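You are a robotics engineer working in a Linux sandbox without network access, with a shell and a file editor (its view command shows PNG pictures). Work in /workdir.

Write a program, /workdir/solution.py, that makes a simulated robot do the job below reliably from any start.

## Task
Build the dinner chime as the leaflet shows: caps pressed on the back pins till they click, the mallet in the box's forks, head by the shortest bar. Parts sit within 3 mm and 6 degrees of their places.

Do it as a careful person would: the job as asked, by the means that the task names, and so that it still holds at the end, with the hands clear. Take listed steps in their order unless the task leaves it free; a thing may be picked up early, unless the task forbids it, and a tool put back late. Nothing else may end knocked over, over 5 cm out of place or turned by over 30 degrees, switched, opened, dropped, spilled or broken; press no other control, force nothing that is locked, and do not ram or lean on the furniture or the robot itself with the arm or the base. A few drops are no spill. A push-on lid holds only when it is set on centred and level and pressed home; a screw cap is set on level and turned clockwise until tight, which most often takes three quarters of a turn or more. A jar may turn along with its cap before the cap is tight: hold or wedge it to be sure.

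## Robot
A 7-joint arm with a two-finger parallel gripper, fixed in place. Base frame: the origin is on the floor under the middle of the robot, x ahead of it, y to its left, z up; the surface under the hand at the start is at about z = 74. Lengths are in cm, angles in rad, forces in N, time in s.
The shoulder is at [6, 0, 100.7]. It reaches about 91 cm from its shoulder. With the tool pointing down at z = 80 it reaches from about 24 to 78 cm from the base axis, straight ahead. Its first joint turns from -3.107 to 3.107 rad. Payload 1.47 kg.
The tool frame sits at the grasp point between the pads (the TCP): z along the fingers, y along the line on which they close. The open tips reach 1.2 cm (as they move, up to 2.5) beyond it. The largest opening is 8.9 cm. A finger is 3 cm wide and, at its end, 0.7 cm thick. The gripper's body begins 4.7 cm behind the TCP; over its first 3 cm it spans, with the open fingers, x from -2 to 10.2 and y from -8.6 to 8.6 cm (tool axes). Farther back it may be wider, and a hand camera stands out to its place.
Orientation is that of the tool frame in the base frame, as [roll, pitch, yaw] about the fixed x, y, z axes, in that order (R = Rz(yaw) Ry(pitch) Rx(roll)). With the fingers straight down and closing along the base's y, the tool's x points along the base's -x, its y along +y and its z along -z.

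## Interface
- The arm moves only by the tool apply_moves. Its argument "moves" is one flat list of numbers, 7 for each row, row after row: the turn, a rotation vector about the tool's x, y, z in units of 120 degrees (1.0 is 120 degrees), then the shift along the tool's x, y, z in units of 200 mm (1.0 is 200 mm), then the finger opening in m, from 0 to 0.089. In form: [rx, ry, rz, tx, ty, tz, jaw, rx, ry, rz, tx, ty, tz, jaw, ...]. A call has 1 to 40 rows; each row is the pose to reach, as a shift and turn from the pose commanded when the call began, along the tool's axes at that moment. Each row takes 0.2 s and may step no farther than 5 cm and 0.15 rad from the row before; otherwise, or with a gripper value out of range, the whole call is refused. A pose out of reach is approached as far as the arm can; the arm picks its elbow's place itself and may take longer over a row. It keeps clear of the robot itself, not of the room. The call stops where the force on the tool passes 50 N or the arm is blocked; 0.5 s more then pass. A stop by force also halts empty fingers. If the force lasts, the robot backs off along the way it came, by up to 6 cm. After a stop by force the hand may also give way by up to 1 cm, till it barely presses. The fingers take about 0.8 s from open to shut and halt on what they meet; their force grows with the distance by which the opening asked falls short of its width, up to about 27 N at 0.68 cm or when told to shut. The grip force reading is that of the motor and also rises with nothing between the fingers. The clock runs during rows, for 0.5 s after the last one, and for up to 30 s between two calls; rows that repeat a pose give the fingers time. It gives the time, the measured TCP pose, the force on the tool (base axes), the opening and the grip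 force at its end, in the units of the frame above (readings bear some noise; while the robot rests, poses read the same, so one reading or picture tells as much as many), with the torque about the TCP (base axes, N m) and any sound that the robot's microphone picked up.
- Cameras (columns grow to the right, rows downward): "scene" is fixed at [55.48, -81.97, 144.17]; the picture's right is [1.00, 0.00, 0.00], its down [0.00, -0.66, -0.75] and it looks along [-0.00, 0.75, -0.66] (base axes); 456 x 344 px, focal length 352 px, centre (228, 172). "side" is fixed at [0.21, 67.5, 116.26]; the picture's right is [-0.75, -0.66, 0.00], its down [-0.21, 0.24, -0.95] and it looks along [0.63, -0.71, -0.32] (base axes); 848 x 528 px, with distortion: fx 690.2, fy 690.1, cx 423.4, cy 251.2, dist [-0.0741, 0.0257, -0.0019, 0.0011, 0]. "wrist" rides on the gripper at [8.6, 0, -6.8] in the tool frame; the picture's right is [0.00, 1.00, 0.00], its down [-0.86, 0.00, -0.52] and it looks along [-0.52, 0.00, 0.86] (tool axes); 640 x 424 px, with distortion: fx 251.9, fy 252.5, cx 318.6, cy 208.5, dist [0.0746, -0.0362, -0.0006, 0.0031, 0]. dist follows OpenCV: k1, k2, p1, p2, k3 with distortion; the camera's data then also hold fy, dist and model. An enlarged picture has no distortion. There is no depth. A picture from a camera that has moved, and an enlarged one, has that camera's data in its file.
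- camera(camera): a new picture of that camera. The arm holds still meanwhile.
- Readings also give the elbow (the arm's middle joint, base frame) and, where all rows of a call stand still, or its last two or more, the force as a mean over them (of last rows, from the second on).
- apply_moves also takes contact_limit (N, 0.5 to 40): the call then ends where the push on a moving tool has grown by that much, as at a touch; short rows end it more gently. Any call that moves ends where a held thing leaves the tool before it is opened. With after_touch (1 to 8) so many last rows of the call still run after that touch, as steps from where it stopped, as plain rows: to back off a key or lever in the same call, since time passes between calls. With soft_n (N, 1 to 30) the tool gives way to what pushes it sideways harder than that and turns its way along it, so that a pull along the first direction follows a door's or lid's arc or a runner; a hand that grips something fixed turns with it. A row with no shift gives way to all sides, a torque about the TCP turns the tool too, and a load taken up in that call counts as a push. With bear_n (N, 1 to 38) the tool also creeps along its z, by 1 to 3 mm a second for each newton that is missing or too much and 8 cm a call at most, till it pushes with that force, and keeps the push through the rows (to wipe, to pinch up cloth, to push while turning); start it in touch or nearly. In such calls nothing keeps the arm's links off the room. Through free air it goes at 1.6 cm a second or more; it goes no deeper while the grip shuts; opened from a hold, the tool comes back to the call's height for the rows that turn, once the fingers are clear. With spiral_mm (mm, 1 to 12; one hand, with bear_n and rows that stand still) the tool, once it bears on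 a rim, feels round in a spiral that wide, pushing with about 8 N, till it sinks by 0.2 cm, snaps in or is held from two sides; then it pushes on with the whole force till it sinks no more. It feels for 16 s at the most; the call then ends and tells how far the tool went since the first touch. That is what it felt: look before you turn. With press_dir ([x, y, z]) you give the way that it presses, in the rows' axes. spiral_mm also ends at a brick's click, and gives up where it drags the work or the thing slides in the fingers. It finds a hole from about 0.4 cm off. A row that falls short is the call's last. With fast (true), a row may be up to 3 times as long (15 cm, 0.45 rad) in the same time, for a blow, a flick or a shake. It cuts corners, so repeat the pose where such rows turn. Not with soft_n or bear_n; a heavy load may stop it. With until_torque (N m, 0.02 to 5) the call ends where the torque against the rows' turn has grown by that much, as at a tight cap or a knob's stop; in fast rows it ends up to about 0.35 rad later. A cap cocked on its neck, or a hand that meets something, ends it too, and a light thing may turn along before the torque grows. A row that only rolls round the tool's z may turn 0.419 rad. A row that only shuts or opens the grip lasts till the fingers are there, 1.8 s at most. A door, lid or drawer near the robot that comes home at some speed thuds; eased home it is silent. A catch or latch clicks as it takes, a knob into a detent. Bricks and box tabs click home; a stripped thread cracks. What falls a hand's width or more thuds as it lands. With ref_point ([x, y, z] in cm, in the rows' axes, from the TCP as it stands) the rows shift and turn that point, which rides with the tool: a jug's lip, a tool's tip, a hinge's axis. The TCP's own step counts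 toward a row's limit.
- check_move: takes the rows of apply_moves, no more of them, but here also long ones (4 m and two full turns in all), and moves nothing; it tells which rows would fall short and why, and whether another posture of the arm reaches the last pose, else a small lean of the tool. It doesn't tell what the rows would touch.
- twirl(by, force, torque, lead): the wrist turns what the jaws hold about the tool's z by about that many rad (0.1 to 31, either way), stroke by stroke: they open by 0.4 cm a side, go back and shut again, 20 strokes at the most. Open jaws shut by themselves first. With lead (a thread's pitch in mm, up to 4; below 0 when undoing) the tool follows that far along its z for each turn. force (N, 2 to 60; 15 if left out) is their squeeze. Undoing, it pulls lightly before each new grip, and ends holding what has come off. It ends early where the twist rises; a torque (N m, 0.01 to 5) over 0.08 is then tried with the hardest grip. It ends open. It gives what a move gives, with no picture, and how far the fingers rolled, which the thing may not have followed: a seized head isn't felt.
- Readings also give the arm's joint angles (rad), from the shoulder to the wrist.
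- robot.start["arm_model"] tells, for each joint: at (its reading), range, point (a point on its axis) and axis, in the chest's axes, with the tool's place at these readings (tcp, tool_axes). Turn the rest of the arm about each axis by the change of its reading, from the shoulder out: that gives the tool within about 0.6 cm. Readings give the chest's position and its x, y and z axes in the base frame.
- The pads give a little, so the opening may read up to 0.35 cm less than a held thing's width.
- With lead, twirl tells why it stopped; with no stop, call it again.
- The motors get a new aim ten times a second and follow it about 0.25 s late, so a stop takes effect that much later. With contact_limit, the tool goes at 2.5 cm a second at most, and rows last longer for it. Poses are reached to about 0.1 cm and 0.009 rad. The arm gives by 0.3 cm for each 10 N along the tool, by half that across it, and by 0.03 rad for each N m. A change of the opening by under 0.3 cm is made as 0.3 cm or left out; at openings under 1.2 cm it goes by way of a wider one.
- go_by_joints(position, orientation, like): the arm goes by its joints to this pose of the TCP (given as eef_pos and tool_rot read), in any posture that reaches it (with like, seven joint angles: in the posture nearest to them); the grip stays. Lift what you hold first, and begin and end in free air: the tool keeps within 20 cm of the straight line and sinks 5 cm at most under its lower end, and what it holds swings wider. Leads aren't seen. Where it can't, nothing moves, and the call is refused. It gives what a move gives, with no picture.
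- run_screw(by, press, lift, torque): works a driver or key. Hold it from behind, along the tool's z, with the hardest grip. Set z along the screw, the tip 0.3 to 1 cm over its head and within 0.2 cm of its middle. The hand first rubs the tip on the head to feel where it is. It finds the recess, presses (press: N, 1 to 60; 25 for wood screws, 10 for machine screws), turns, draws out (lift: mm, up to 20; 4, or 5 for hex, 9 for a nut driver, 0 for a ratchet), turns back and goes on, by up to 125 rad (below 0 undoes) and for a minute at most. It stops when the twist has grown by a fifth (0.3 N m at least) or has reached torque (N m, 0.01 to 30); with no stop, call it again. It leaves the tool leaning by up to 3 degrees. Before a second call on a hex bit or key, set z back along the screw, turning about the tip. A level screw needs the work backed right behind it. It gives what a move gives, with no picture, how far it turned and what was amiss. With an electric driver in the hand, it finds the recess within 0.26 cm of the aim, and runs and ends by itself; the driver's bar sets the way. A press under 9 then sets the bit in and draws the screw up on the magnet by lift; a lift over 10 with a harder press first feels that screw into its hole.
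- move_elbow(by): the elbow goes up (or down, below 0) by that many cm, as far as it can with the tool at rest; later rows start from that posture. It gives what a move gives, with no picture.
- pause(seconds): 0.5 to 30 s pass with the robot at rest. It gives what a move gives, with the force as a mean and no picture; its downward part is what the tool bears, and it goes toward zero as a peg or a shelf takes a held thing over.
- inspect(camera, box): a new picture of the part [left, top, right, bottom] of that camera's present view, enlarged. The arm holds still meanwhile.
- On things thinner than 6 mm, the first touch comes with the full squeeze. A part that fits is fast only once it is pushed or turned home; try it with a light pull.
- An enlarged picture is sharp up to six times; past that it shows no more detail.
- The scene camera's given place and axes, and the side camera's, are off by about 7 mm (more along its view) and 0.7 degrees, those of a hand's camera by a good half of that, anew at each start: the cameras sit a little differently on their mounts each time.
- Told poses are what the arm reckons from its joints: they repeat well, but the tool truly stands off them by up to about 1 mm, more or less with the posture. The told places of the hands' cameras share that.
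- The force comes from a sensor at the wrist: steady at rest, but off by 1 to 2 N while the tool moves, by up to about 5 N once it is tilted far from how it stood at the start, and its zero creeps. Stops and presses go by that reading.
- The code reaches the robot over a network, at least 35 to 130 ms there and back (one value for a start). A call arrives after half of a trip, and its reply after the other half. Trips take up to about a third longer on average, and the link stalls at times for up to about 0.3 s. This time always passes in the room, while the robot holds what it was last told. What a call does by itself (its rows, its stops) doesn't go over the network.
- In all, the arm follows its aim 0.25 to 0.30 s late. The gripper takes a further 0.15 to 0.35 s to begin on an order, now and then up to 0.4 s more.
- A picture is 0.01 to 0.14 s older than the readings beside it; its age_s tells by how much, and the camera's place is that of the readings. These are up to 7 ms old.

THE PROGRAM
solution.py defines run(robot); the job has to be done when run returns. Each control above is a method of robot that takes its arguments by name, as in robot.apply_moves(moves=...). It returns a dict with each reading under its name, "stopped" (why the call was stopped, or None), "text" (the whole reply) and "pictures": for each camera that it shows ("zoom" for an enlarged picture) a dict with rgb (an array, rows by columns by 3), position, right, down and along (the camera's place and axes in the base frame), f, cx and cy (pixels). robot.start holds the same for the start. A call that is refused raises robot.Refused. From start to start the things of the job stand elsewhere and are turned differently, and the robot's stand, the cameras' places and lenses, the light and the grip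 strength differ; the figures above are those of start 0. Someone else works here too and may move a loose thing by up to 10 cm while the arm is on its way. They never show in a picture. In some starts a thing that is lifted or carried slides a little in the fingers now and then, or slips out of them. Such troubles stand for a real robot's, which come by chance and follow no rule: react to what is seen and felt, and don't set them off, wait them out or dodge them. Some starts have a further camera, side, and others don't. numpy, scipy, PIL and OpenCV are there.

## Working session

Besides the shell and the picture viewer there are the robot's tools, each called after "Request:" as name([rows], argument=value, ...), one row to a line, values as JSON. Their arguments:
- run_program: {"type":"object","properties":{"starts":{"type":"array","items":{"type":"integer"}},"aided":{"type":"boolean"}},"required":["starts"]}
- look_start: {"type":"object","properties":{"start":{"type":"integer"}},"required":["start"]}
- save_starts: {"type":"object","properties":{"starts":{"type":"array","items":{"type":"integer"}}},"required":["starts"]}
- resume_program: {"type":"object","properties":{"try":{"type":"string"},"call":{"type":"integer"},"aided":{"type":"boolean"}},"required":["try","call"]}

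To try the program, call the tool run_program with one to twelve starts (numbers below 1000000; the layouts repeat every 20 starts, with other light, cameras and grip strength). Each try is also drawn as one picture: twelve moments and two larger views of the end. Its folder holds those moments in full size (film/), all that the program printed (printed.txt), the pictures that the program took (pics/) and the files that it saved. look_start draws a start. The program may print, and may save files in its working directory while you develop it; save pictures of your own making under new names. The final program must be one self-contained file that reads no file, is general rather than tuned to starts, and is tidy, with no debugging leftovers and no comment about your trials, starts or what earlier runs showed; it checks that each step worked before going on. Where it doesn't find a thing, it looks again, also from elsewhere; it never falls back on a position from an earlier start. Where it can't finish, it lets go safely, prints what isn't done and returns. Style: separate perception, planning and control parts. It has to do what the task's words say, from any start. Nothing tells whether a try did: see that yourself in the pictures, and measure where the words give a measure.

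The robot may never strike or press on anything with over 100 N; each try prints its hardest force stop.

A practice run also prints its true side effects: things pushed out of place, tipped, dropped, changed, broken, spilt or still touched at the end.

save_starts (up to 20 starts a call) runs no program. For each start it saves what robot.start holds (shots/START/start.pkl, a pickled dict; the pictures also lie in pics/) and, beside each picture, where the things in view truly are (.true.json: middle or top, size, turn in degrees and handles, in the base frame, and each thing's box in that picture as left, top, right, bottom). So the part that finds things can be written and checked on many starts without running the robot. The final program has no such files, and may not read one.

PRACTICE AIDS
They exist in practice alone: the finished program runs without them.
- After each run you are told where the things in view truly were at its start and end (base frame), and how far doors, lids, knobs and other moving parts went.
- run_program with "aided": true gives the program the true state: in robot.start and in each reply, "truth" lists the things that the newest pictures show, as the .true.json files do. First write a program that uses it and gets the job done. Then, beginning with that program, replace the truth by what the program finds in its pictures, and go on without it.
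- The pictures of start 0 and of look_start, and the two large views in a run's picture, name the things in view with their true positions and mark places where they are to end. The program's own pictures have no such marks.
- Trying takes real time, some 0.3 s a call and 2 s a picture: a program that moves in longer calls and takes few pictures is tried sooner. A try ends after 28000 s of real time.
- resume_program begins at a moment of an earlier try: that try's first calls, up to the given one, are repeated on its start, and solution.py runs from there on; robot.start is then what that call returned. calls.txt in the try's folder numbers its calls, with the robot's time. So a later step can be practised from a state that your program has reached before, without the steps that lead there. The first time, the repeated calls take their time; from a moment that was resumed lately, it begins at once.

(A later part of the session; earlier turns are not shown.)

```bash
cd /workdir && cat src/40_plan.py
```

```text
# ---------------------------------------------------------------------------------------------------------------------
# Planning: what the arm can do
# ---------------------------------------------------------------------------------------------------------------------

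WRIST_BEHIND_TCP, WRIST_OFFSET, WRIST_RADIUS = 24.7, 7.6, 6.0
UPPER_ARM, FOREARM, FOREARM_KINK = 29.8, 35.1, 0.22
LONGEST_STRETCH = 64.2
EASY_BEND, LEAST_BEND = 0.25, -0.05
WRIST_TURN_LIMIT = rad(168)
FINGER_HALF_WIDTH = 1.5
FINGER_PROFILE = ((0.0, 0.7), (0.5, 0.7), (1.0, 0.8), (1.6, 0.9), (2.3, 1.1),      # (way from the tip, thickness)
                  (3.0, 1.25), (3.7, 1.4), (4.5, 2.2), (5.5, 3.0), (6.5, 4.1))
OUT_OF_THE_QUESTION = 1e3


def excess(value, limit):
    return max(value - limit, 0.0)


def hand_pose(position, heading, lean=0.0, roll=0.0):
    """Fingers down with the camera toward the heading; then leaning that way, then rolled sideways."""
    return pose_of(Rotation.from_euler("xyz", [math.pi + roll, -lean, heading]).as_matrix(), position)


def hand_angles(pose):
    roll, pitch, heading = Rotation.from_matrix(pose[:3, :3]).as_euler("xyz")
    return heading, -pitch, wrap(roll - math.pi)


def polar(azimuth, radius, z):
    return np.array([SHOULDER[0] + radius * math.cos(azimuth), SHOULDER[1] + radius * math.sin(azimuth), z])


def wrist_turn(pose):
    """The heading as counted from straight away from the robot; the last joint cannot take it through half a turn."""
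    return wrap(yaw_of(pose) - azimuth_of(pose[:3, 3]))


def wrist_centre(pose):
    along = pose[:3, 2]
    joint = pose[:3, 3] - WRIST_BEHIND_TCP * along
    return joint + WRIST_OFFSET * unit(SHOULDER - joint - ((SHOULDER - joint) @ along) * along)


def stretch(pose):
    return float(np.linalg.norm(wrist_centre(pose) - SHOULDER))


def wrist_bend(pose):
    """How far the tool points down from, or aside of, the forearm's line. Near and below 0 the wrist may flip over."""
    centre = wrist_centre(pose)
    length = np.clip(np.linalg.norm(centre - SHOULDER), 10.0, LONGEST_STRETCH)
    under_elbow = math.acos((length ** 2 + FOREARM ** 2 - UPPER_ARM ** 2) / (2 * length * FOREARM))
    dip = math.atan2(SHOULDER[2] - centre[2], radius_of(centre)) + under_elbow + FOREARM_KINK
    _, aside, up = Rotation.from_euler("yz", [dip, azimuth_of(centre)]).as_matrix().T @ pose[:3, 2]
    return 0.6 * abs(aside) - up


def within_reach(pose, limit=LONGEST_STRETCH):
    """The pose, drawn toward the robot as far as it has to be."""
    inward = SHOULDER - polar(azimuth_of(pose[:3, 3]), 0.25, SHOULDER[2])
    while stretch(pose) > limit and radius_of(pose[:3, 3]) > 30:
        pose = shifted(pose, inward)
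    return pose


def posture_cost(pose, rise=5.0):
    """How awkward the pose, and the way down to it from that much higher, is for the arm."""
    length = max(stretch(pose), stretch(shifted(pose, UP * rise)) - 0.3)
    turn, bend = abs(wrist_turn(pose)), wrist_bend(pose)
    if length > LONGEST_STRETCH or turn > WRIST_TURN_LIMIT or bend < LEAST_BEND:
        return OUT_OF_THE_QUESTION
    return (0.12 * excess(length, 60.0) ** 2 + (excess(turn, rad(100)) / rad(50)) ** 2
            + (excess(EASY_BEND, bend) / 0.2) ** 2)


def finger_points(tool, opening):
    tip = tip_length(opening)
    return apply(tool, [[x, side * (opening / 2 + share * thickness), tip - way] for way, thickness in FINGER_PROFILE
                        for x in np.linspace(-FINGER_HALF_WIDTH, FINGER_HALF_WIDTH, 7)
                        for side in (-1, 1) for share in (0, 1)])


def hand_points(tool):
    """Points on the gripper's body and on its camera."""
    camera = [[x, y, -4.7] for x in (6.0, 8.2, 10.4) for y in (-2.5, 0.0, 2.5)]
    body = [ring(1.0, count=16) * [4.0, 5.5, 0] + UP * z for z in (-7.7, -11.0, -15.0, -19.0, -23.0)]
    return apply(tool, np.vstack([camera, *body]))


def crowding_cost(scene, tool, opening, things):
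    """How near the hand comes to anything, or to a pose that failed. The tips may come close over what lies below."""
    fingers, hand = finger_points(tool, opening), hand_points(tool)
    beside = [thing for thing in things if top_of(thing) > lowest(fingers) - 0.08]
    gap = min(distance_to(beside, fingers).min() + 0.1,
              min(distance_to(things, hand).min(), lowest(hand) - scene.table_z) - 0.6,
              distance_to(things, wrist_centre(tool)[None])[0] - WRIST_RADIUS - 0.6)
    if gap < 0.0 or lowest(fingers) < scene.table_z:
        return OUT_OF_THE_QUESTION
    failures = sum(gap_xy(tool, other) < 3.0 and angle_between(tool, other) < 0.3 for other in scene.shunned)
    return 12.0 * excess(0.6, gap) ** 2 + 4.0 * failures


def roomiest(scene, options, opening, things):
    """Of options (cost, tool pose, result), the result that is best once the hand's room is counted, and its cost."""
    best = (None, OUT_OF_THE_QUESTION)
    for cost, tool, result in sorted(options, key=lambda option: option[0]):
        if cost >= best[1]:
            break
        cost += crowding_cost(scene, tool, opening, things)
        if cost < best[1]:
            best = (result, cost)
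    return best


def plan_path(start, turn_now, goal, step_cm, step_rad):
    """Poses from start to goal that swing round the shoulder, with the wrist bent and its last joint off its limit."""
    limit = max(LONGEST_STRETCH - 1.0, stretch(start), stretch(goal)) + 0.01

    def numbers(pose, turn):
        _, lean, roll = hand_angles(pose)
        return np.array([azimuth_of(pose[:3, 3]), radius_of(pose[:3, 3]), pose[2, 3], turn, lean, roll])

    def sweep(first, last):
        swing, reach, rise, *turns = np.abs(last - first)
        extent = max((swing * max(first[1], last[1]) + reach + rise) / step_cm, (swing + sum(turns)) / step_rad)
        return [within_reach(hand_pose(polar(azimuth, radius, z), azimuth + turn, lean, roll), limit)
                for azimuth, radius, z, turn, lean, roll in np.linspace(first, last, 6 * math.ceil(extent) + 2)[1:]]

    ends = numbers(start, turn_now), numbers(goal, wrist_turn(goal))
    path = sweep(*ends)
    if min(map(wrist_bend, path[::4])) < min(EASY_BEND, wrist_bend(start), wrist_bend(goal)) - 0.03:
        upright = [end * [1, 1, 1, 1, 0, 1] for end in ends]
        path = sweep(ends[0], upright[0]) + sweep(*upright) + sweep(upright[1], ends[1])
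    rows = [start]
    for before, pose in zip([start] + path, path):
        if not is_near(rows[-1], pose, step_cm, step_rad):
            rows.append(before)
    return rows[1:] + [goal]


# ---------------------------------------------------------------------------------------------------------------------
# Planning: where to look from
# ---------------------------------------------------------------------------------------------------------------------

CAMERA_AT = (8.6, 0.0, -6.8)


def camera_pose(target, distance, heading, lean):
    """The hand's pose from which its camera sees the target a little above the middle of the picture."""
    tool = hand_pose(np.zeros(3), heading, lean)
    ahead = apply(tool, CAMERA_AT + distance * np.array([-0.33, 0.0, 0.94]))
    tool = within_reach(shifted(tool, target - ahead), LONGEST_STRETCH - 1.5)
    return tool if wrist_bend(tool) > EASY_BEND or lean < 0 else camera_pose(target, distance, heading, lean - rad(3))


def box_view_pose(box, distance, turn, lean):
    return camera_pose(box[:3, 3], distance, azimuth_of(box[:3, 3]) + turn, lean)


def seat_view_pose(box, step, lean):
    """From near above a seat, with the picture's rows along the box's front."""
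    spot = apply(box, step.seat[:3, 3])
    heading = min(yaw_of(box) + np.radians([-90, 90]), key=lambda heading: abs(wrap(heading - azimuth_of(spot))))
    return camera_pose(spot, 23.0, heading, lean)


def poses_round(spot):
    """Three hand poses that see a spot from well apart."""
    azimuth, radius = azimuth_of(spot), radius_of(spot)
    frame, lean = flat_pose(*spot, azimuth), rad(np.interp(radius, [40, 70], [5, 26]))
    offsets = ((2.0, -9.0, 0.0), (-9.0 if radius > 45 else 10.0, 0.0, 0.0), (2.0, 9.0, 0.0))
    return [camera_pose(target, 23.0, azimuth, lean) for target in apply(frame, offsets)]


def poses_on_arc(degrees, radius, z, lean):
    return [hand_pose(polar(azimuth, radius, z), azimuth, lean) for azimuth in np.radians(degrees)]


def survey_poses(table_z, hand):
    """Hand poses whose pictures together cover the table, beginning on the side that the hand is on."""
    degrees = [-60, -20, 20] if azimuth_of(hand[:3, 3]) < rad(-20) else [20, -20, -60]
    return poses_on_arc(degrees, 52.0, table_z + 38.0, rad(31))


def search_poses(table_z):
    """Nearer views of the whole table: out along its far part and back along its near one."""
    return (poses_on_arc(np.arange(-85, 60, 28), 62.0, table_z + 24.0, rad(28))
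            + poses_on_arc(np.arange(45, -90, -42), 40.0, table_z + 24.0, rad(8)))


# ---------------------------------------------------------------------------------------------------------------------
# Planning: taking and seating a part
# ---------------------------------------------------------------------------------------------------------------------

@dataclass
class GraspStyle:
    """How a kind of part is taken, across its width. A choice costs 1 where it is one scale off the best."""
    tips_at: tuple          # the fingers' lowest edge, over the part's middle; all but the first are for strays
    offsets: tuple          # along its length
    best_offset: float
    offset_scale: float
    leans: tuple            # degrees about the closing line; above 0 the camera rises
    best_lean: float
    lean_scale: float
    rolls: tuple = (0,)     # degrees about the part's length, where it lies and where it is seated
    roll_scale: float = 5.0

    def cost(self, offset, lean, roll):
        return (((offset - self.best_offset) / self.offset_scale) ** 2
                + ((lean - self.best_lean) / self.lean_scale) ** 2 + (roll / self.roll_scale) ** 2)


LEANS = (-15, -8, 0, 8, 15, 22, 30, 38, 45)
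GRASP_STYLES = {
    "strip": GraspStyle((-0.35, -0.05), tuple(range(-8, 9, 2)), 2.0, 5.0, LEANS, 0.0, 24.0, (0, -2, 2, -4, 4), 3.5),
    "bar": GraspStyle((-0.9, -0.5, -0.16), (-1.2, -0.6, 0.0, 0.6, 1.2), 0.2, 1.0, LEANS, 0.0, 18.0),
    "cap": GraspStyle((-0.58, -0.3, 0.0), (0.0,), 0.0, 1.0, (0, 8, 15, 22, 30, 36, 42, 48, 54), 12.0, 30.0),
    "mallet": GraspStyle((-1.2, -0.8, -0.4), (-3.6, -2.0, 0.0, 1.5, 3.0), 1.5, 5.0, LEANS, 0.0, 28.0,
                         (0, -10, 10, -20, 20, -30, 30), 12.0),
}
CAP_TURNING_STYLE = GraspStyle((-0.58, -0.35, -0.15, 0.1), (-0.5, -0.25, 0.0, 0.25, 0.5, 0.9, 1.3), 0.5, 2.0,
                               (-14, -7, 0, 12, 24, 35, 45, 55, 65), 0.0, 50.0)


@dataclass
class Grasp:
    tool: np.ndarray        # where the TCP goes
    width: float            # of the part between the pads
    opening: float          # on the way there
    grip: np.ndarray        # the part's pose in the tool frame once it is held
    cost: float


def release_opening(shape):
    return shape.size[1] + 1.0


def plan_seating(scene, step, grip, turn_now=None):
    """The best of the part's like seats for this grip, in the box's frame, and its cost."""
    options = []
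    for likeness, roll in product(likenesses(step.shape), GRASP_STYLES[step.shape.kind].rolls):
        lift = abs(math.sin(rad(roll))) * (2.0 if step.shape is STRIP else 0.0)
        seat = step.seat @ likeness @ twist([0, 0, lift, rad(roll), 0, 0])
        tool = scene.box @ seat @ inverse(grip)
        travel = 0.0 if turn_now is None else 0.1 * abs(wrist_turn(tool) - turn_now)
        options.append((posture_cost(tool, 6.0) + travel + min((roll / 3.5) ** 2, 4.0), tool, seat))
    return roomiest(scene, options, release_opening(step.shape), scene.obstacles(but=step))


def hand_on_part(width, tips_at, offset, lean, roll=0.0, opening=0.0):
    """The tool's pose in a part's frame. A leaning finger takes the part near its lower corner."""
    tool = hand_pose(np.zeros(3), 0.0, lean)
    corner = np.array([-math.copysign(FINGER_HALF_WIDTH, lean), 0.0, tip_length(width)])
    anchor = corner * [np.interp(abs(lean), np.radians([0, 10, 45]), [0.0, 0.4, 0.95]), 1, 1]
    lift = abs(math.sin(roll)) * (opening / 2 + 0.7)
    return shifted(tool, [offset - apply(tool, anchor)[0], 0.0, tips_at + lift - apply(tool, corner)[2]])


def grasp_frames(part, box_yaw):
    """(frame, width, cost) for each way across a part: the fingers close along the frame's y."""
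    if part.shape is not CAP:
        frame, width = part.pose, part.shape.size[1]
        if on_edge(part.shape, frame):
            frame, width = rolled(frame, math.copysign(math.pi / 2, -frame[2, 1])), part.shape.size[2]
        return [(turned(frame, turn), width, 0.0) for turn in (0.0, math.pi)]
    axis, frames = part.pose[:3, 2], []
    all_round = math.atan2(axis[1], axis[0]) + np.radians(np.arange(0, 360, 15))
    for heading in [*all_round, *box_yaw + np.radians([0, 90, 180, 270])]:
        frame = flat_pose(*part.pose[:3, 3], heading)
        slant = abs(axis @ frame[:3, 1])
        askew = slant * math.sqrt(max(1 - slant ** 2, 0.0))
        frames.append((frame, CAP.size[1] * (1 + 0.83 * askew), 12.0 * askew + slant))
    return frames


def looseness_cost(grip):
    """How little of a cap's side, or of its ends if it is taken by those, comes between the pads."""
    x, _, z = apply(grip, ring(0.5, count=8) if abs(grip[1, 2]) > 0.7 else np.linspace(-0.8, 0.5, 14)[:, None] * UP).T
    share = ramp(np.minimum(FINGER_HALF_WIDTH - np.abs(x), tip_length(CAP.size[1]) - z), 0.0, 0.3).mean()
    return 25.0 * excess(0.7, share) ** 2 if share > 0.03 else OUT_OF_THE_QUESTION


def grasps_on(part, style, box_yaw):
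    """All grasps of this style, costed by themselves alone."""
    depths = style.tips_at if part.strayed else style.tips_at[:1]
    choices = list(product(enumerate(depths), style.offsets, style.leans, style.rolls, ((1.3, 0.0), (0.7, 0.6))))
    for frame, width, frame_cost in grasp_frames(part, box_yaw):
        sign = frame[:3, 0] @ part.pose[:3, 0] if part.shape is MALLET else 1.0
        squeezed = CAP.size[1] if part.shape is CAP else width
        for (rank, tips_at), offset, lean, roll, (play, tightness) in choices:
            held = hand_on_part(squeezed, tips_at, sign * offset, rad(lean), rad(roll), width + play)
            tool = rolled(frame, rad(roll)) @ held
            # The pads square up a flat-sided part, while a round one stays as it lay.
            grip = inverse(frame @ held if part.shape.holes else tool) @ part.pose
            cost = posture_cost(tool) + frame_cost + tightness + rank + style.cost(offset, lean, roll)
            cost += looseness_cost(grip) if style is CAP_TURNING_STYLE else 0.0
            yield Grasp(tool, squeezed, width + play, grip, cost)


def grasp_style(shape, to_seat):
    """A part that is only to be put down may be taken more freely: a cap so as to be turned, a bar by an end."""
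    style = GRASP_STYLES[shape.kind]
    if to_seat or shape.kind not in ("cap", "bar"):
        return style
    offsets = tuple(np.linspace(-1, 1, 9) * (shape.size[0] / 2 - 1.2))
    return CAP_TURNING_STYLE if shape is CAP else replace(style, offsets=offsets, offset_scale=4.0)


def plan_grasp(scene, part, step, turn_now):
    """The best way to take a part such that it can be seated for this step or, with no step, put down in the open."""
    if step is not None and (on_edge(part.shape, part.pose) or part.shape is CAP and tilt_of(part.pose) > rad(5)):
        return None
    things = scene.obstacles(but=part)
    bars = [(pose, shape.size) for shape, pose in scene.placed(but=part) if shape in BARS]

    def room_cost(grasp):
        """A stray bar's height is not known well, so the tips had better not have another bar close under them."""
        cost = crowding_cost(scene, grasp.tool, grasp.opening, things)
        if part.strayed and part.shape in BARS:
            cost += 6.0 * (distance_to(bars, finger_points(grasp.tool, grasp.opening) - UP * 0.35).min() < 0)
        return cost

    def sequel_cost(grip):
        if step is not None:
            return plan_seating(scene, step, grip)[1]
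        return min(cap_set_downs(grip))[0] if part.shape is CAP else (hand_angles(inverse(grip))[1] / rad(30)) ** 2

    grasps = list(grasps_on(part, grasp_style(part.shape, step is not None), yaw_of(scene.box)))
    for grasp in grasps:
        grasp.cost += 0.1 * abs(wrist_turn(grasp.tool) - turn_now)
    sequels, best = {}, None
    for grasp in sorted(grasps, key=lambda grasp: grasp.cost):
        to_beat = best.cost if best else OUT_OF_THE_QUESTION
        if grasp.cost >= to_beat:
            break
        key = (np.round(grasp.grip[:3, 2 if part.shape is CAP else 0:], 2) + 0.0).tobytes()
        if grasp.cost + sequels.get(key, 0.0) < to_beat:
            grasp.cost += room_cost(grasp)
            if grasp.cost < to_beat and key not in sequels:
                sequels[key] = sequel_cost(grasp.grip)
            grasp.cost += sequels.get(key, 0.0)
            if grasp.cost < to_beat:
                best = grasp
    return best


def plan_taking(scene, parts, step, turn_now):
    """(grasp, part, whether it can be seated from that grasp), strays first. With no grasp, the part needs a nudge."""
    for strayed in (True, False):
        options, some = [], [part for part in parts if part.strayed == strayed]
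        for purpose, detour in ((step, 0.0), (None, 4.0)):
            if not options or strayed and step.shape in BARS and min(option[0] for option in options) > 6.0:
                grasps = [(plan_grasp(scene, part, purpose, turn_now), part) for part in some]
                options += [(grasp.cost + detour, grasp, part, purpose is step) for grasp, part in grasps if grasp]
        if options:
            return min(options, key=lambda option: option[0])[1:]
    return None, parts[0], False


# ---------------------------------------------------------------------------------------------------------------------
# Planning: putting a part down in the open, and nudging one that cannot be gripped
# ---------------------------------------------------------------------------------------------------------------------

def open_places(scene, shape, things, hand):
    """(cost, pose) of the best few places on the open table for a part."""
    poses = [flat_pose(*polar(azimuth, radius, scene.table_z + shape.size[2] / 2), azimuth + turn)
             for azimuth in np.radians(np.arange(-90, 60, 3)) for radius in np.arange(38.0, 69.0, 3.0)
             for turn in np.radians([0] if shape is CAP else np.arange(0, 180, 22.5))]
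    spines = np.array([spine_of(shape, pose) for pose in poses])
    points = spines.reshape(-1, 3)
    rooms, depths = (values.reshape(len(poses), -1).min(axis=1) - shape.size[1] / 2
                     for values in (distance_to(things, points), scene.depth_on_table(points)))
    places = []
    for pose, spine, room, depth in zip(poses, spines, rooms, depths):
        if room > 0.8 and depth > -3.0 and max(map(radius_of, spine)) < 73.0:
            effort = ((radius_of(pose[:3, 3]) - 54.0) / 14.0) ** 2 + gap_xy(pose, hand) / 40.0
            places.append((effort + 0.1 * excess(8.0, room) ** 2 + 0.02 * excess(10.0, depth) ** 2, pose))
    return sorted(places, key=lambda place: place[0])[:12 if shape is CAP else 40]


def cap_set_downs(grip):
    """(cost, lean, TCP height) for setting a held cap on the table. It costs least where it will settle upright."""
    corners = [[x, 0, tip_length(CAP.size[1])] for x in (-FINGER_HALF_WIDTH, FINGER_HALF_WIDTH)]
    options = []
    for lean in np.radians(np.arange(-20, 71, 6)):
        tool = hand_pose(np.zeros(3), 0.0, lean)
        tilt = tilt_of(tool @ grip)
        quarters = round(tilt / (math.pi / 2))
        cap, fingers = lowest(apply(tool @ grip, CAP.pieces[0].points)), lowest(apply(tool, corners)) - 0.12
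        tumble = ((tilt - quarters * math.pi / 2) / rad(15)) ** 2 + (excess(cap, fingers) / 0.3) ** 2
        options.append((8.0 * quarters + tumble + (lean / rad(60)) ** 4, lean, -min(cap, fingers)))
    return options


def cap_parkings(scene, grip, places):
    """(cost, hand pose). A cap left on its side should not point at the robot, or the wrist could not stand it up."""
    set_downs, turns = sorted(cap_set_downs(grip))[:6], (0, -0.8, 0.8, -1.3, 1.3, -1.8, 1.8)
    for (cost, place), (tipping, lean, height), turn in product(places, set_downs, turns):
        tool = hand_pose(np.zeros(3), yaw_of(place) + turn, lean)
        tool = shifted(tool, [*(place - tool @ grip)[:2, 3], scene.table_z + height])
        at_robot = max(-(tool @ grip)[:3, 2] @ place[:3, 0], 0.0)
        yield cost + tipping + 0.2 * turn ** 2 + 4.0 * at_robot, tool


def by_faces(shape, grip):
    """Whether a strip or bar is held such that it stands on its edge."""
    return bool(shape.holes) and abs(grip[1, 2]) > 0.7


def long_parkings(scene, shape, grip, places):
    """(cost, hand pose). A bar or the mallet had best go back on its stand, if that is free."""
    places = [(cost, turned(place, turn)) for cost, place in places for turn in (0.0, math.pi)]
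    if by_faces(shape, grip):
        places = [(cost, rolled(place, math.copysign(math.pi / 2, -grip[2, 1]))) for cost, place in places]
    elif shape is not STRIP:
        others = [(pose, other.size) for other, pose in scene.placed()]
        stands = [part.pose for part in scene.taken if part.shape is shape
                  and distance_to(others, spine_of(shape, part.pose)).min() > shape.size[1] / 2 + 1.5]
        places += [(-3.0, stand @ likeness) for stand in stands for likeness in likenesses(shape)]
    load = np.vstack([finger_points(np.eye(4), release_opening(shape))]
                     + [apply(grip, piece.points) for piece in shape.pieces])
    for cost, place in places:
        tool = place @ inverse(grip)
        yield cost, shifted(tool, UP * (0.15 + excess(scene.table_z, lowest(apply(tool, load)))))


def plan_parking(scene, shape, grip, hand):
    """The hand's pose for putting the held part down, or None."""
    things = scene.obstacles()
    places = open_places(scene, shape, things, hand)
    parkings = cap_parkings(scene, grip, places) if shape is CAP else long_parkings(scene, shape, grip, places)
    options = [(cost + posture_cost(tool, 6.0), tool, tool) for cost, tool in parkings]
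    return roomiest(scene, options, release_opening(shape), things)[0]


def plan_toppling(scene, shape, hand):
    """For a part just set down on its edge: the opening, where the hand stands with it, and its way sideways."""
    opening = shape.size[1] + 3.0
    ways = [side * (opening / 2 + 1.0) * hand[:3, 1] for side in (-1, 1)]
    way = max(ways, key=lambda way: distance_to(scene.obstacles(), hand[None, :3, 3] + way)[0])
    rise = scene.table_z + shape.size[1] - 0.5 - lowest(finger_points(hand, opening))
    return opening, shifted(hand, UP * rise), way


def plan_rake(scene, part):
    """For a part that lies too far off: where the shut fingers go down behind its nearer end, and draw it to."""
    reach = excess(part.shape.size[0] / 2, 2.0)
    end = min(apply(part.pose, [(-reach, 0, 0), (reach, 0, 0)]), key=radius_of)
    headings = azimuth_of(end) + np.radians(np.arange(-90, 91, 30)) if part.shape is CAP \
        else yaw_of(part.pose) + np.radians([-90, 90])
    corners, things, options = apply(part.pose, cuboid(part.shape.size)), scene.obstacles(but=part), []
    for heading, lean in product(headings, np.radians([12, 20, 28, 36, 44, 52])):
        outward = np.array([math.cos(heading), math.sin(heading), 0.0])
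        behind = ((corners - part.pose[:3, 3]) @ outward).max() + 0.5 + (np.ptp(corners[:, 2]) - 0.3) * math.tan(lean)
        tool = hand_pose(np.zeros(3), heading, lean)
        tip = apply(tool, (-FINGER_HALF_WIDTH, 0, tip_length(0.0)))
        tool = shifted(tool, [*(end + behind * outward)[:2], lowest(corners) + 0.3] - tip)
        drawn = shifted(tool, -outward * 5.5)
        cost = posture_cost(tool) + wrap(heading - azimuth_of(end)) ** 2 + lean
        options.append((cost + crowding_cost(scene, drawn, 0.0, things), tool, (tool, drawn)))
    return roomiest(scene, options, 0.0, things)[0]


def shoves(scene, part, things):
    """(cost, way, top edge to push on) for shoving a long part along or across; it costs least where that frees it."""
    shape, flat = part.shape, flat_pose(*part.pose[:3, 3], yaw_of(part.pose))
    half = np.abs(flat[:3, :3].T @ part.pose[:3, :3]) @ shape.size / 2
    half_height = np.abs(part.pose[2, 1:3]) @ shape.size[1:] / 2
    walls = [thing for thing in things if top_of(thing) > flat[2, 3] - half_height + 0.25]
    sides = np.vstack([spine_of(shape, part.pose) + side * half[1] * flat[:3, 1] for side in (-1, 1)])
    tips_at = max(-0.2 - half_height, scene.table_z + 0.25 - flat[2, 3])
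    grasps = [turned(flat, turn) @ hand_on_part(shape.size[1], tips_at, offset, rad(lean))
              for turn in (0.0, math.pi) for lean in (0, 20) for offset in (1.2 - half[0], 0.0, half[0] - 1.2)]
    for axis, length in [*product([0], (-12, -8, -4, 4, 8, 12)), *product([1], (-5.0, -3.2, -1.8, 1.8, 3.2, 5.0))]:
        way = length * flat[:3, axis]
        rooms = [distance_to(walls, sides + share * way).min() for share in (0.0, 0.3, 0.6, 1.0)]
        jam = excess(min(rooms[0], 0.0), min(rooms[1:]))
        then = [(posture_cost(shifted(tool, way)), shifted(tool, way), None) for tool in grasps]
        awkward = min(roomiest(scene, then, release_opening(shape), things)[1], 15.0)
        overhang = excess(-scene.depth_on_table(flat[None, :3, 3] + way)[0], 2.0)
        edge = flat[:3, 3] - half[axis] * unit(way) + UP * half_height
        edge[2] -= (axis == 0) * np.sign(length) * part.pose[2, 0] * shape.size[0] / 2
        yield awkward + 20.0 * jam + 0.15 * abs(length) + 2.0 * overhang, way, edge


def plan_shove(scene, part):
    """For a long part that is hemmed in: where the shut fingers go down beside it, and push it to."""
    things, options = scene.obstacles(but=part), []
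    hands = list(product(np.radians([0, 90, 180, 270]), np.radians([0, 15, 30]), (0.35, 0.6, 1.0)))
    for (cost, way, edge), (turn, lean, depth) in product(shoves(scene, part, things), hands):
        tool, ahead = hand_pose(np.zeros(3), yaw_of(part.pose) + turn, lean), unit(way)
        fingers = finger_points(tool, 0.0)
        foremost = (fingers[fingers[:, 2] < lowest(fingers) + depth + 0.3] @ ahead).max()
        tool = shifted(tool, edge - UP * (lowest(fingers) + depth) - (foremost + 0.3) * ahead)
        sweep = [shifted(tool, share * (way + 0.3 * ahead)) for share in (0.25, 0.5, 0.75, 1.0)]
        cost += max(posture_cost(tool), posture_cost(sweep[-1])) + lean + 0.5 / depth
        if cost < OUT_OF_THE_QUESTION:
            cost += max(crowding_cost(scene, pose, 0.0, things) for pose in sweep)
            options.append((cost, tool, (tool, sweep[-1])))
    return roomiest(scene, options, 0.0, things)[0]
```

```bash
cd /workdir && cat src/60_job.py
```

```text
# ---------------------------------------------------------------------------------------------------------------------
# The job
# ---------------------------------------------------------------------------------------------------------------------

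TRANSIT_HEIGHT = 13.0
STRAIGHTENING_HEIGHT = 28.0
TOUCH_FORCE = 4.0
WIDE_OPEN = 8.9


class Job:
    def __init__(self, robot):
        self.arm = Arm(robot)
        self.eye = Eye(robot, self.arm)
        self.scene = Scene(leaflet_steps())
        self.grip = None        # the held part's pose in the tool frame
        self.mislaid = []       # (shape, spot) of parts that have to be looked for
        self.disturbed = False  # the fingers have been after a stray among the seated parts

    # Getting about

    @property
    def transit_z(self):
        return self.scene.table_z + TRANSIT_HEIGHT

    def over(self, tool):
        return within_reach(shifted(tool, UP * max(self.transit_z - tool[2, 3], 0.0)))

    def cross_to(self, tool, opening=None):
        """Up clear of everything, then across to over a pose."""
        arm = self.arm
        arm.rise_to(self.transit_z)
        if arm.wrist_over or not arm.travel(self.over(tool), opening):
            arm.straighten(self.scene.table_z + STRAIGHTENING_HEIGHT)
            if not arm.travel(self.over(tool), opening):
                self.scene.shunned.append(tool)
                raise OutOfReach("the arm did not reach a pose")

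    def look_from(self, tool):
        with suppress(OutOfReach):
            self.cross_to(tool, None if self.arm.holding else WIDE_OPEN)
        return self.eye.look()

    def release(self, shape):
        self.arm.set_jaw(max(release_opening(shape), self.arm.opening + 0.6))
        self.arm.rise_to(self.transit_z, 5.0, rest=2)

    # Getting to know the table

    def survey(self):
        scene = self.scene
        for attempt in range(4):
            poses = search_poses(scene.table_z) if attempt % 2 else survey_poses(scene.table_z, self.arm.pose)
            views = [self.look_from(pose) for pose in poses]
            fits = list(filter(None, (find_box(view, scene.top_z) for view in views)))
            if fits:
                scene.box = max(fits, key=lambda fit: fit.support * fit.seen).pose
                nearer = self.calibrate()
                if nearer:
                    for view in views + nearer:
                        scene.update(view)
                    return
        raise Unfinished("the box was not found")

    def calibrate(self):
        """Fit the camera's mount to views of the box from several sides; returns these views if they all agree."""
        scene, mount = self.scene, self.eye.mount
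        views = [self.look_from(box_view_pose(scene.box, distance, rad(turn), rad(lean)))
                 for distance, turn, lean in ((42.0, 0, 31), (26.0, -80, 10), (26.0, 0, 22), (26.0, 80, 0))]

        def fit_mount(box):
            return fit_shape(BOX, scene.level(box), views, (2.0, 2.0, 0.05, 0.002, 0.002, 0.2),
                             (1.5, 1.0, 0.8, 0.5, 0.3, 0.15, 0.1), scene.fork_screens(box), mount).pose

        box = fit_mount(scene.box)
        still = (0.02, 0.02, 0.1, 0.001, 0.001, 0.001)
        if min(fit_shape(BOX, box, [view], still, (0.2, 0.1), scene.fork_screens(box)).support for view in views) < 0.7:
            mount.error = np.eye(4)
            return None
        scene.box = scene.level(box)
        self.feel_height()
        fit_mount(box)
        return views

    def feel_height(self):
        """Touch a free spot on the box's top with the shut fingers."""
        scene, arm = self.scene, self.arm

        def spot():
            return min(apply(scene.box, [(0, -8.0, 0), (0, 10.0, 0), (-11.5, 1.5, 0), (11.5, 1.5, 0)]), key=radius_of)

        for _ in range(4):
            self.cross_to(hand_pose(spot(), yaw_of(arm.pose)), 0.0)
            self.find_box_again(self.eye.look())
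            if np.linalg.norm(spot()[:2] - arm.pose[:2, 3]) < 0.8:
                touched = arm.lower(arm.z - tip_length(0.0) - scene.top_z + 1.5, 2.0, 3.0)
                if touched and abs(arm.z - tip_length(0.0) - scene.top_z) < 1.5:
                    scene.table_z = arm.z - tip_length(0.0) - BOX_HEIGHT
                    scene.box = scene.level(scene.box)
                    return

    def find_box_again(self, view, screens=()):
        """Tells whether the view at hand showed the box; if not, it is looked for from higher up."""
        if self.scene.follow_box(view, screens):
            return True
        scene, before = self.scene, self.scene.box
        for distance, turn in ((30.0, 0.0), (38.0, 0.7), (38.0, -0.7)):
            view = self.look_from(box_view_pose(before, distance, turn, rad(22)))
            if scene.follow_box(view, envelope(self.arm.holding, view.tool @ self.grip) if self.arm.holding else ()):
                if gap_xy(scene.box, before) < 0.5:
                    scene.box_support = max(scene.box_support - 0.08, 0.5)
                return False
        raise Setback("the box is not to be seen")

    # Looking for a part

    def examine(self, shape, spot):
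        """Look for a part round a spot from three sides, and note it however it lies."""
        scene = self.scene
        views = [self.look_from(pose) for pose in poses_round(spot)]
        self.find_box_again(views[-1])
        for place in stray_places(scene, shape, views, spot)[:3]:
            near = []
            for pose in reversed(poses_round(place)):
                view = self.look_from(pose)
                near.append(self.eye.zoom(view, place, 5.0) if shape is CAP else view)
            pose = find_stray(scene, shape, near, place)
            if pose is not None:
                scene.loose.append(Part(shape, pose, strayed=True))
                return

    def find(self, shape):
        """The known parts of this shape, after a look where one was mislaid and, if need be, all over the table."""
        scene = self.scene
        while self.mislaid:
            lost, spot = self.mislaid.pop()
            if len(scene.lying(lost)) < scene.needed(lost):
                self.examine(lost, spot)
        tried = []
        for pose in 2 * [box_view_pose(scene.box, 34.0, 0.0, rad(22)), *search_poses(scene.table_z)]:
            if scene.lying(shape):
                break
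            view = self.look_from(pose)
            scene.update(view)
            for spot in scene.unexplained(view, shape):
                if not scene.lying(shape) and sum(np.linalg.norm(spot - other) < 8.0 for other in tried) < 2:
                    tried.append(spot)
                    self.examine(shape, spot)
        if not scene.lying(shape):
            raise Unfinished(f"no {shape.kind} was found")
        return scene.lying(shape)

    # Taking a part

    def fetch(self, step):
        """Get hold of the step's part in a grip that lets it be seated; tells whether that was needed."""
        scene, fumbles, nudged = self.scene, 0, False
        for _ in range(9):
            parts = self.find(step.shape)
            for part in parts:
                shift, angle = scene.misfit(step, part.pose)
                if step.shape is not CAP and np.linalg.norm(shift) < 0.28 and angle < rad(4):
                    scene.loose.remove(part)
                    return False
            self.disturbed |= any(part.strayed and scene.near_box(part.pose[:3, 3]) for part in parts)
            grasp, part, ready = plan_taking(scene, parts, step, self.arm.turn)
            hemmed_in = grasp and part.strayed and (fumbles >= 2 or grasp.cost > 9.0 and not nudged)
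            if grasp is None or hemmed_in and part.shape is not CAP:
                self.nudge(part)
                fumbles, nudged = 0, True
            elif not self.take(grasp, part):
                fumbles += 1
            elif ready:
                return True
            else:
                self.put_down()
        raise Setback("the part could not be taken")

    def mislay(self, part):
        if part in self.scene.loose:
            self.scene.loose.remove(part)
        self.mislaid.append((part.shape, part.pose[:3, 3]))

    def take(self, grasp, part):
        """Grip a part and lift it a little; tells whether it was there and is now held."""
        arm, scene = self.arm, self.scene
        on_part = inverse(part.pose) @ grasp.tool

        def tool_at(height):
            return shifted(part.pose @ on_part, UP * height)

        def still_there(closely):
            view = self.eye.look()
            scene.update(view)
            if closely:
                view = self.eye.zoom(view, part.pose[:3, 3], 4.0)
            as_thought = scene.follow(part, view) and not (closely and bore_agreement(view, part.pose) < 0)
            return part in scene.loose and (as_thought or part.strayed)

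        self.cross_to(grasp.tool, grasp.opening + 2.0)
        if still_there(part.shape is CAP):
            arm.jaw = grasp.opening
            if not arm.slide(tool_at(2.8), 2.5, TOUCH_FORCE + 2, rest=2) and still_there(False):
                arm.slide(tool_at(2.2), 2.5, TOUCH_FORCE + 2)
                if arm.slide(tool_at(0.0), 1.5, TOUCH_FORCE):
                    arm.slide(shifted(arm.pose, UP * 0.08), 1.0)
                short = arm.z - tool_at(0.0)[2, 3]
                if short < (0.6 if part.strayed else 0.33) and arm.close_on(part.shape, grasp.width):
                    scene.take_up(part)
                    self.grip = shifted(grasp.grip, -max(short - 0.1, 0.0) * arm.pose[2, :3])
                    if not arm.slide(shifted(arm.pose, UP * 2.5), 2.5, 10.0):
                        return True
                arm.set_jaw(grasp.opening)
        scene.shunned.append(grasp.tool)
        self.mislay(part)
        return False

    def put_down(self):
        """Set the held part down in the open, to be looked at and taken afresh."""
        shape = self.arm.holding
        tool = plan_parking(self.scene, shape, self.grip, self.arm.pose)
        if tool is None:
            raise Unfinished("there is no place to put the part down")
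        self.cross_to(tool)
        if not self.arm.slide(shifted(tool, UP * 1.5), 2.5, TOUCH_FORCE):
            self.arm.slide(shifted(tool, -UP * 0.6), 1.0, 3.0)
        self.mislaid.append((shape, apply(tool, self.grip[:3, 3])))
        if by_faces(shape, self.grip):
            opening, beside, way = plan_toppling(self.scene, shape, self.arm.pose)
            self.arm.set_jaw(opening)
            self.arm.slide(beside, 2.5)
            self.arm.slide(shifted(beside, way), 2.5, 6.0)
        self.release(shape)

    def nudge(self, part):
        """Move a part that cannot be gripped where it lies with the shut fingers: rake it nearer, or shove it clear."""
        arm, scene, planned_at = self.arm, self.scene, part.pose
        near = part.shape is not CAP and radius_of(part.pose[:3, 3]) < 70.0
        plan = near and plan_shove(scene, part) or plan_rake(scene, part)
        if plan:
            scene.shunned.append(plan[0])
            self.cross_to(plan[0], 0.0)
            if scene.follow(part, self.eye.look()) or part.strayed:
                behind, beyond = (part.pose @ inverse(planned_at) @ pose for pose in plan)
                way = (beyond - behind)[:3, 3]
                if arm.slide(behind, 2.0, TOUCH_FORCE):
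                    arm.slide(shifted(arm.pose, UP * 0.15), 1.0)
                if arm.z < behind[2, 3] + 0.5:
                    arm.slide(shifted(arm.pose, way), 2.0, 5.0)
                    arm.slide(shifted(arm.pose, UP * 0.5 - 0.8 * unit(way)), 2.0, 5.0)
        self.mislay(part)

    # Seating it

    def sight(self, step):
        """Look how the part lies in the hand and where the box stands; tells whether the hand could stay put."""
        view = self.eye.look()
        close = self.eye.zoom(view, apply(view.tool, self.grip[:3, 3]), 4.0) if step.shape is CAP else view
        fit = fit_in_hand(step.shape, self.grip, close)
        if fit.support > 0.4:
            self.grip = inverse(view.tool) @ fit.pose
        return self.find_box_again(view, envelope(step.shape, view.tool @ self.grip))

    def seat(self, step):
        """Bring the held part over its seat, lower it onto the pins or into the forks, and press a cap home."""
        arm, scene = self.arm, self.scene
        seat, misses, clicks = None, 0, arm.clicks

        def tool_at(height):
            return shifted(scene.box @ seat @ inverse(self.grip), UP * height)

        for _ in range(8):
            seat, _ = plan_seating(scene, step, self.grip, arm.turn)
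            if seat is None or misses == 3:
                break
            if gap_xy(arm.pose, tool_at(0.0)) > 1.0 or angle_between(arm.pose, tool_at(0.0)) > 0.1:
                self.cross_to(tool_at(0.0))
                if not self.sight(step) or gap_xy(arm.pose, self.over(tool_at(0.0))) > 2.5:
                    continue
            arm.slide(tool_at(step.entry + 0.6), 2.5, TOUCH_FORCE + 2, rest=2)
            if not self.sight(step) or gap_xy(arm.pose, tool_at(0.0)) > 1.0:
                continue
            arm.slide(tool_at(step.entry + 0.35), 1.0, rest=1)
            arm.slide(tool_at(-0.4), 1.0, TOUCH_FORCE)
            if arm.z > tool_at(0.4)[2, 3]:
                arm.bear_down(6.0, rows=math.ceil(8 * min(arm.z - tool_at(0.0)[2, 3], 3.0)))
            if arm.z > tool_at(0.4)[2, 3]:
                arm.bear_down(6.0, spiral_mm=5)
            if self.press_home(tool_at(0.0), clicks) if step.shape is CAP else arm.z < tool_at(0.6)[2, 3]:
                return
            misses += 1
            arm.rise_to(tool_at(step.entry + 0.6)[2, 3], 2.0)
        raise Setback("it did not go on")

    def press_home(self, seated, clicks):
        """Press the cap ever harder while it stays in line; tells whether there has been a click since this count."""
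        arm, start = self.arm, self.arm.pose
        for force in (8.0, 12.0, 16.0, 20.0, 25.0, 25.0):
            if arm.clicks == clicks and abs(arm.z - seated[2, 3]) < 0.7 and gap_xy(arm.pose, start) < 0.25:
                arm.lower(force * 0.06, 1.0, force)
        return arm.clicks > clicks

    def confirm(self, step, from_above=False):
        """The pose in which a part is seen on its seat, from where the hand is or else from right above, or None."""
        scene = self.scene
        for lean in ([] if from_above else [None]) + [18, 5]:
            view = self.eye.look() if lean is None else self.look_from(seat_view_pose(scene.box, step, rad(lean)))
            pose = scene.sight_seated(step, view) if scene.follow_box(view) else None
            if pose is not None:
                return pose
        return None

    def true_up_mallet(self, step, hand_on_box):
        """The forks do not centre the mallet lengthwise, so it is measured and shifted till it is in place."""
        arm, scene = self.arm, self.scene
        for tolerance in (0.12, 0.12, 0.15, 0.25):
            pose = self.confirm(step, from_above=True)
            if pose is None:
                return False
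            off = scene.misfit(step, pose)[0][0]
            if abs(off) < tolerance:
                return True
            tool = scene.box @ hand_on_box
            self.cross_to(tool, release_opening(MALLET) + 0.4)
            arm.slide(tool, 2.0, TOUCH_FORCE)
            if not arm.close_on(MALLET, MALLET.size[1]):
                self.release(MALLET)
                return False
            arm.slide(shifted(arm.pose, UP * 0.3 - off * scene.box[:3, 0]), 1.0, rest=2)
            arm.lower(0.7, 1.0, TOUCH_FORCE)
            hand_on_box = inverse(scene.box) @ arm.pose
            self.release(MALLET)
        return False

    def reopen(self, step):
        self.scene.done.remove(step)
        self.mislaid.append((step.shape, apply(self.scene.box, step.seat[:3, 3])))

    def place(self, step):
        """One try at a step. A part that is not seen on its seat afterwards counts as mislaid."""
        scene = self.scene
        if not self.fetch(step):
            scene.done.append(step)
            return
        if step.shape is CAP and self.disturbed:
            self.disturbed = False
            if any(other not in scene.done for other in self.check()):
                raise Setback("a bar has come off its pins")
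        self.seat(step)
        hand_on_box = inverse(scene.box) @ self.arm.pose
        self.release(step.shape)
        scene.done.append(step)
        holds = False
        try:
            if step.shape is MALLET:
                holds = self.true_up_mallet(step, hand_on_box)
            else:
                holds = step.shape is CAP or self.confirm(step) is not None
        finally:
            if not holds:
                self.reopen(step)

    def check(self):
        """The steps whose parts are not seen in place from above. Those that can be done over are opened again."""
        scene = self.scene
        view = self.look_from(box_view_pose(scene.box, 28.0, 0.0, rad(18)))
        shown = self.find_box_again(view)
        doubtful = [step for step in scene.done if not shown or scene.sight_seated(step, view) is None]
        doubtful = [step for step in doubtful if self.confirm(step, from_above=True) is None]
        for step in filter(scene.is_free, doubtful):
            self.reopen(step)
        return doubtful

    def build(self):
        """Work through the steps in their order; returns those that are done but not seen in place at the end."""
        scene, tries = self.scene, Counter()
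        while True:
            step = scene.open_steps[0]
            tries[step] += 1
            if tries[step] > 7:
                raise Unfinished(f"the {step.name} could not be seated")
            try:
                if self.arm.holding is not None:
                    self.put_down()
                self.place(step)
            except Dropped as drop:
                print(f"{step.name}: {drop}")
                x, y, _ = apply(self.arm.pose, self.grip[:3, 3])
                self.mislaid.append((drop.shape, np.array([x, y, scene.table_z + 2.0])))
            except Setback as setback:
                print(f"{step.name}: {setback}")
            if not scene.open_steps:
                doubtful = self.check()
                if not scene.open_steps:
                    return doubtful

    def let_go(self):
        """Leave the table safely: put down what is held, and lift the hand clear."""
        try:
            if self.arm.holding is not None:
                self.put_down()
        except (Setback, Unfinished):
            if self.arm.holding is not None:
                self.arm.lower(self.arm.z - self.scene.table_z, 2.0, TOUCH_FORCE)
                self.release(self.arm.holding)
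        self.arm.rise_to(self.transit_z + 3.0)


def run(robot):
    job = Job(robot)
    try:
        job.survey()
        doubtful = ", ".join(step.name for step in job.build())
        print(f"Not seen in place: {doubtful}" if doubtful else "The dinner chime is built.")
    except (Setback, Unfinished) as reason:
        print(f"Not done ({reason}):", ", ".join(step.name for step in job.scene.open_steps))
        with suppress(Setback):
            job.let_go()
```

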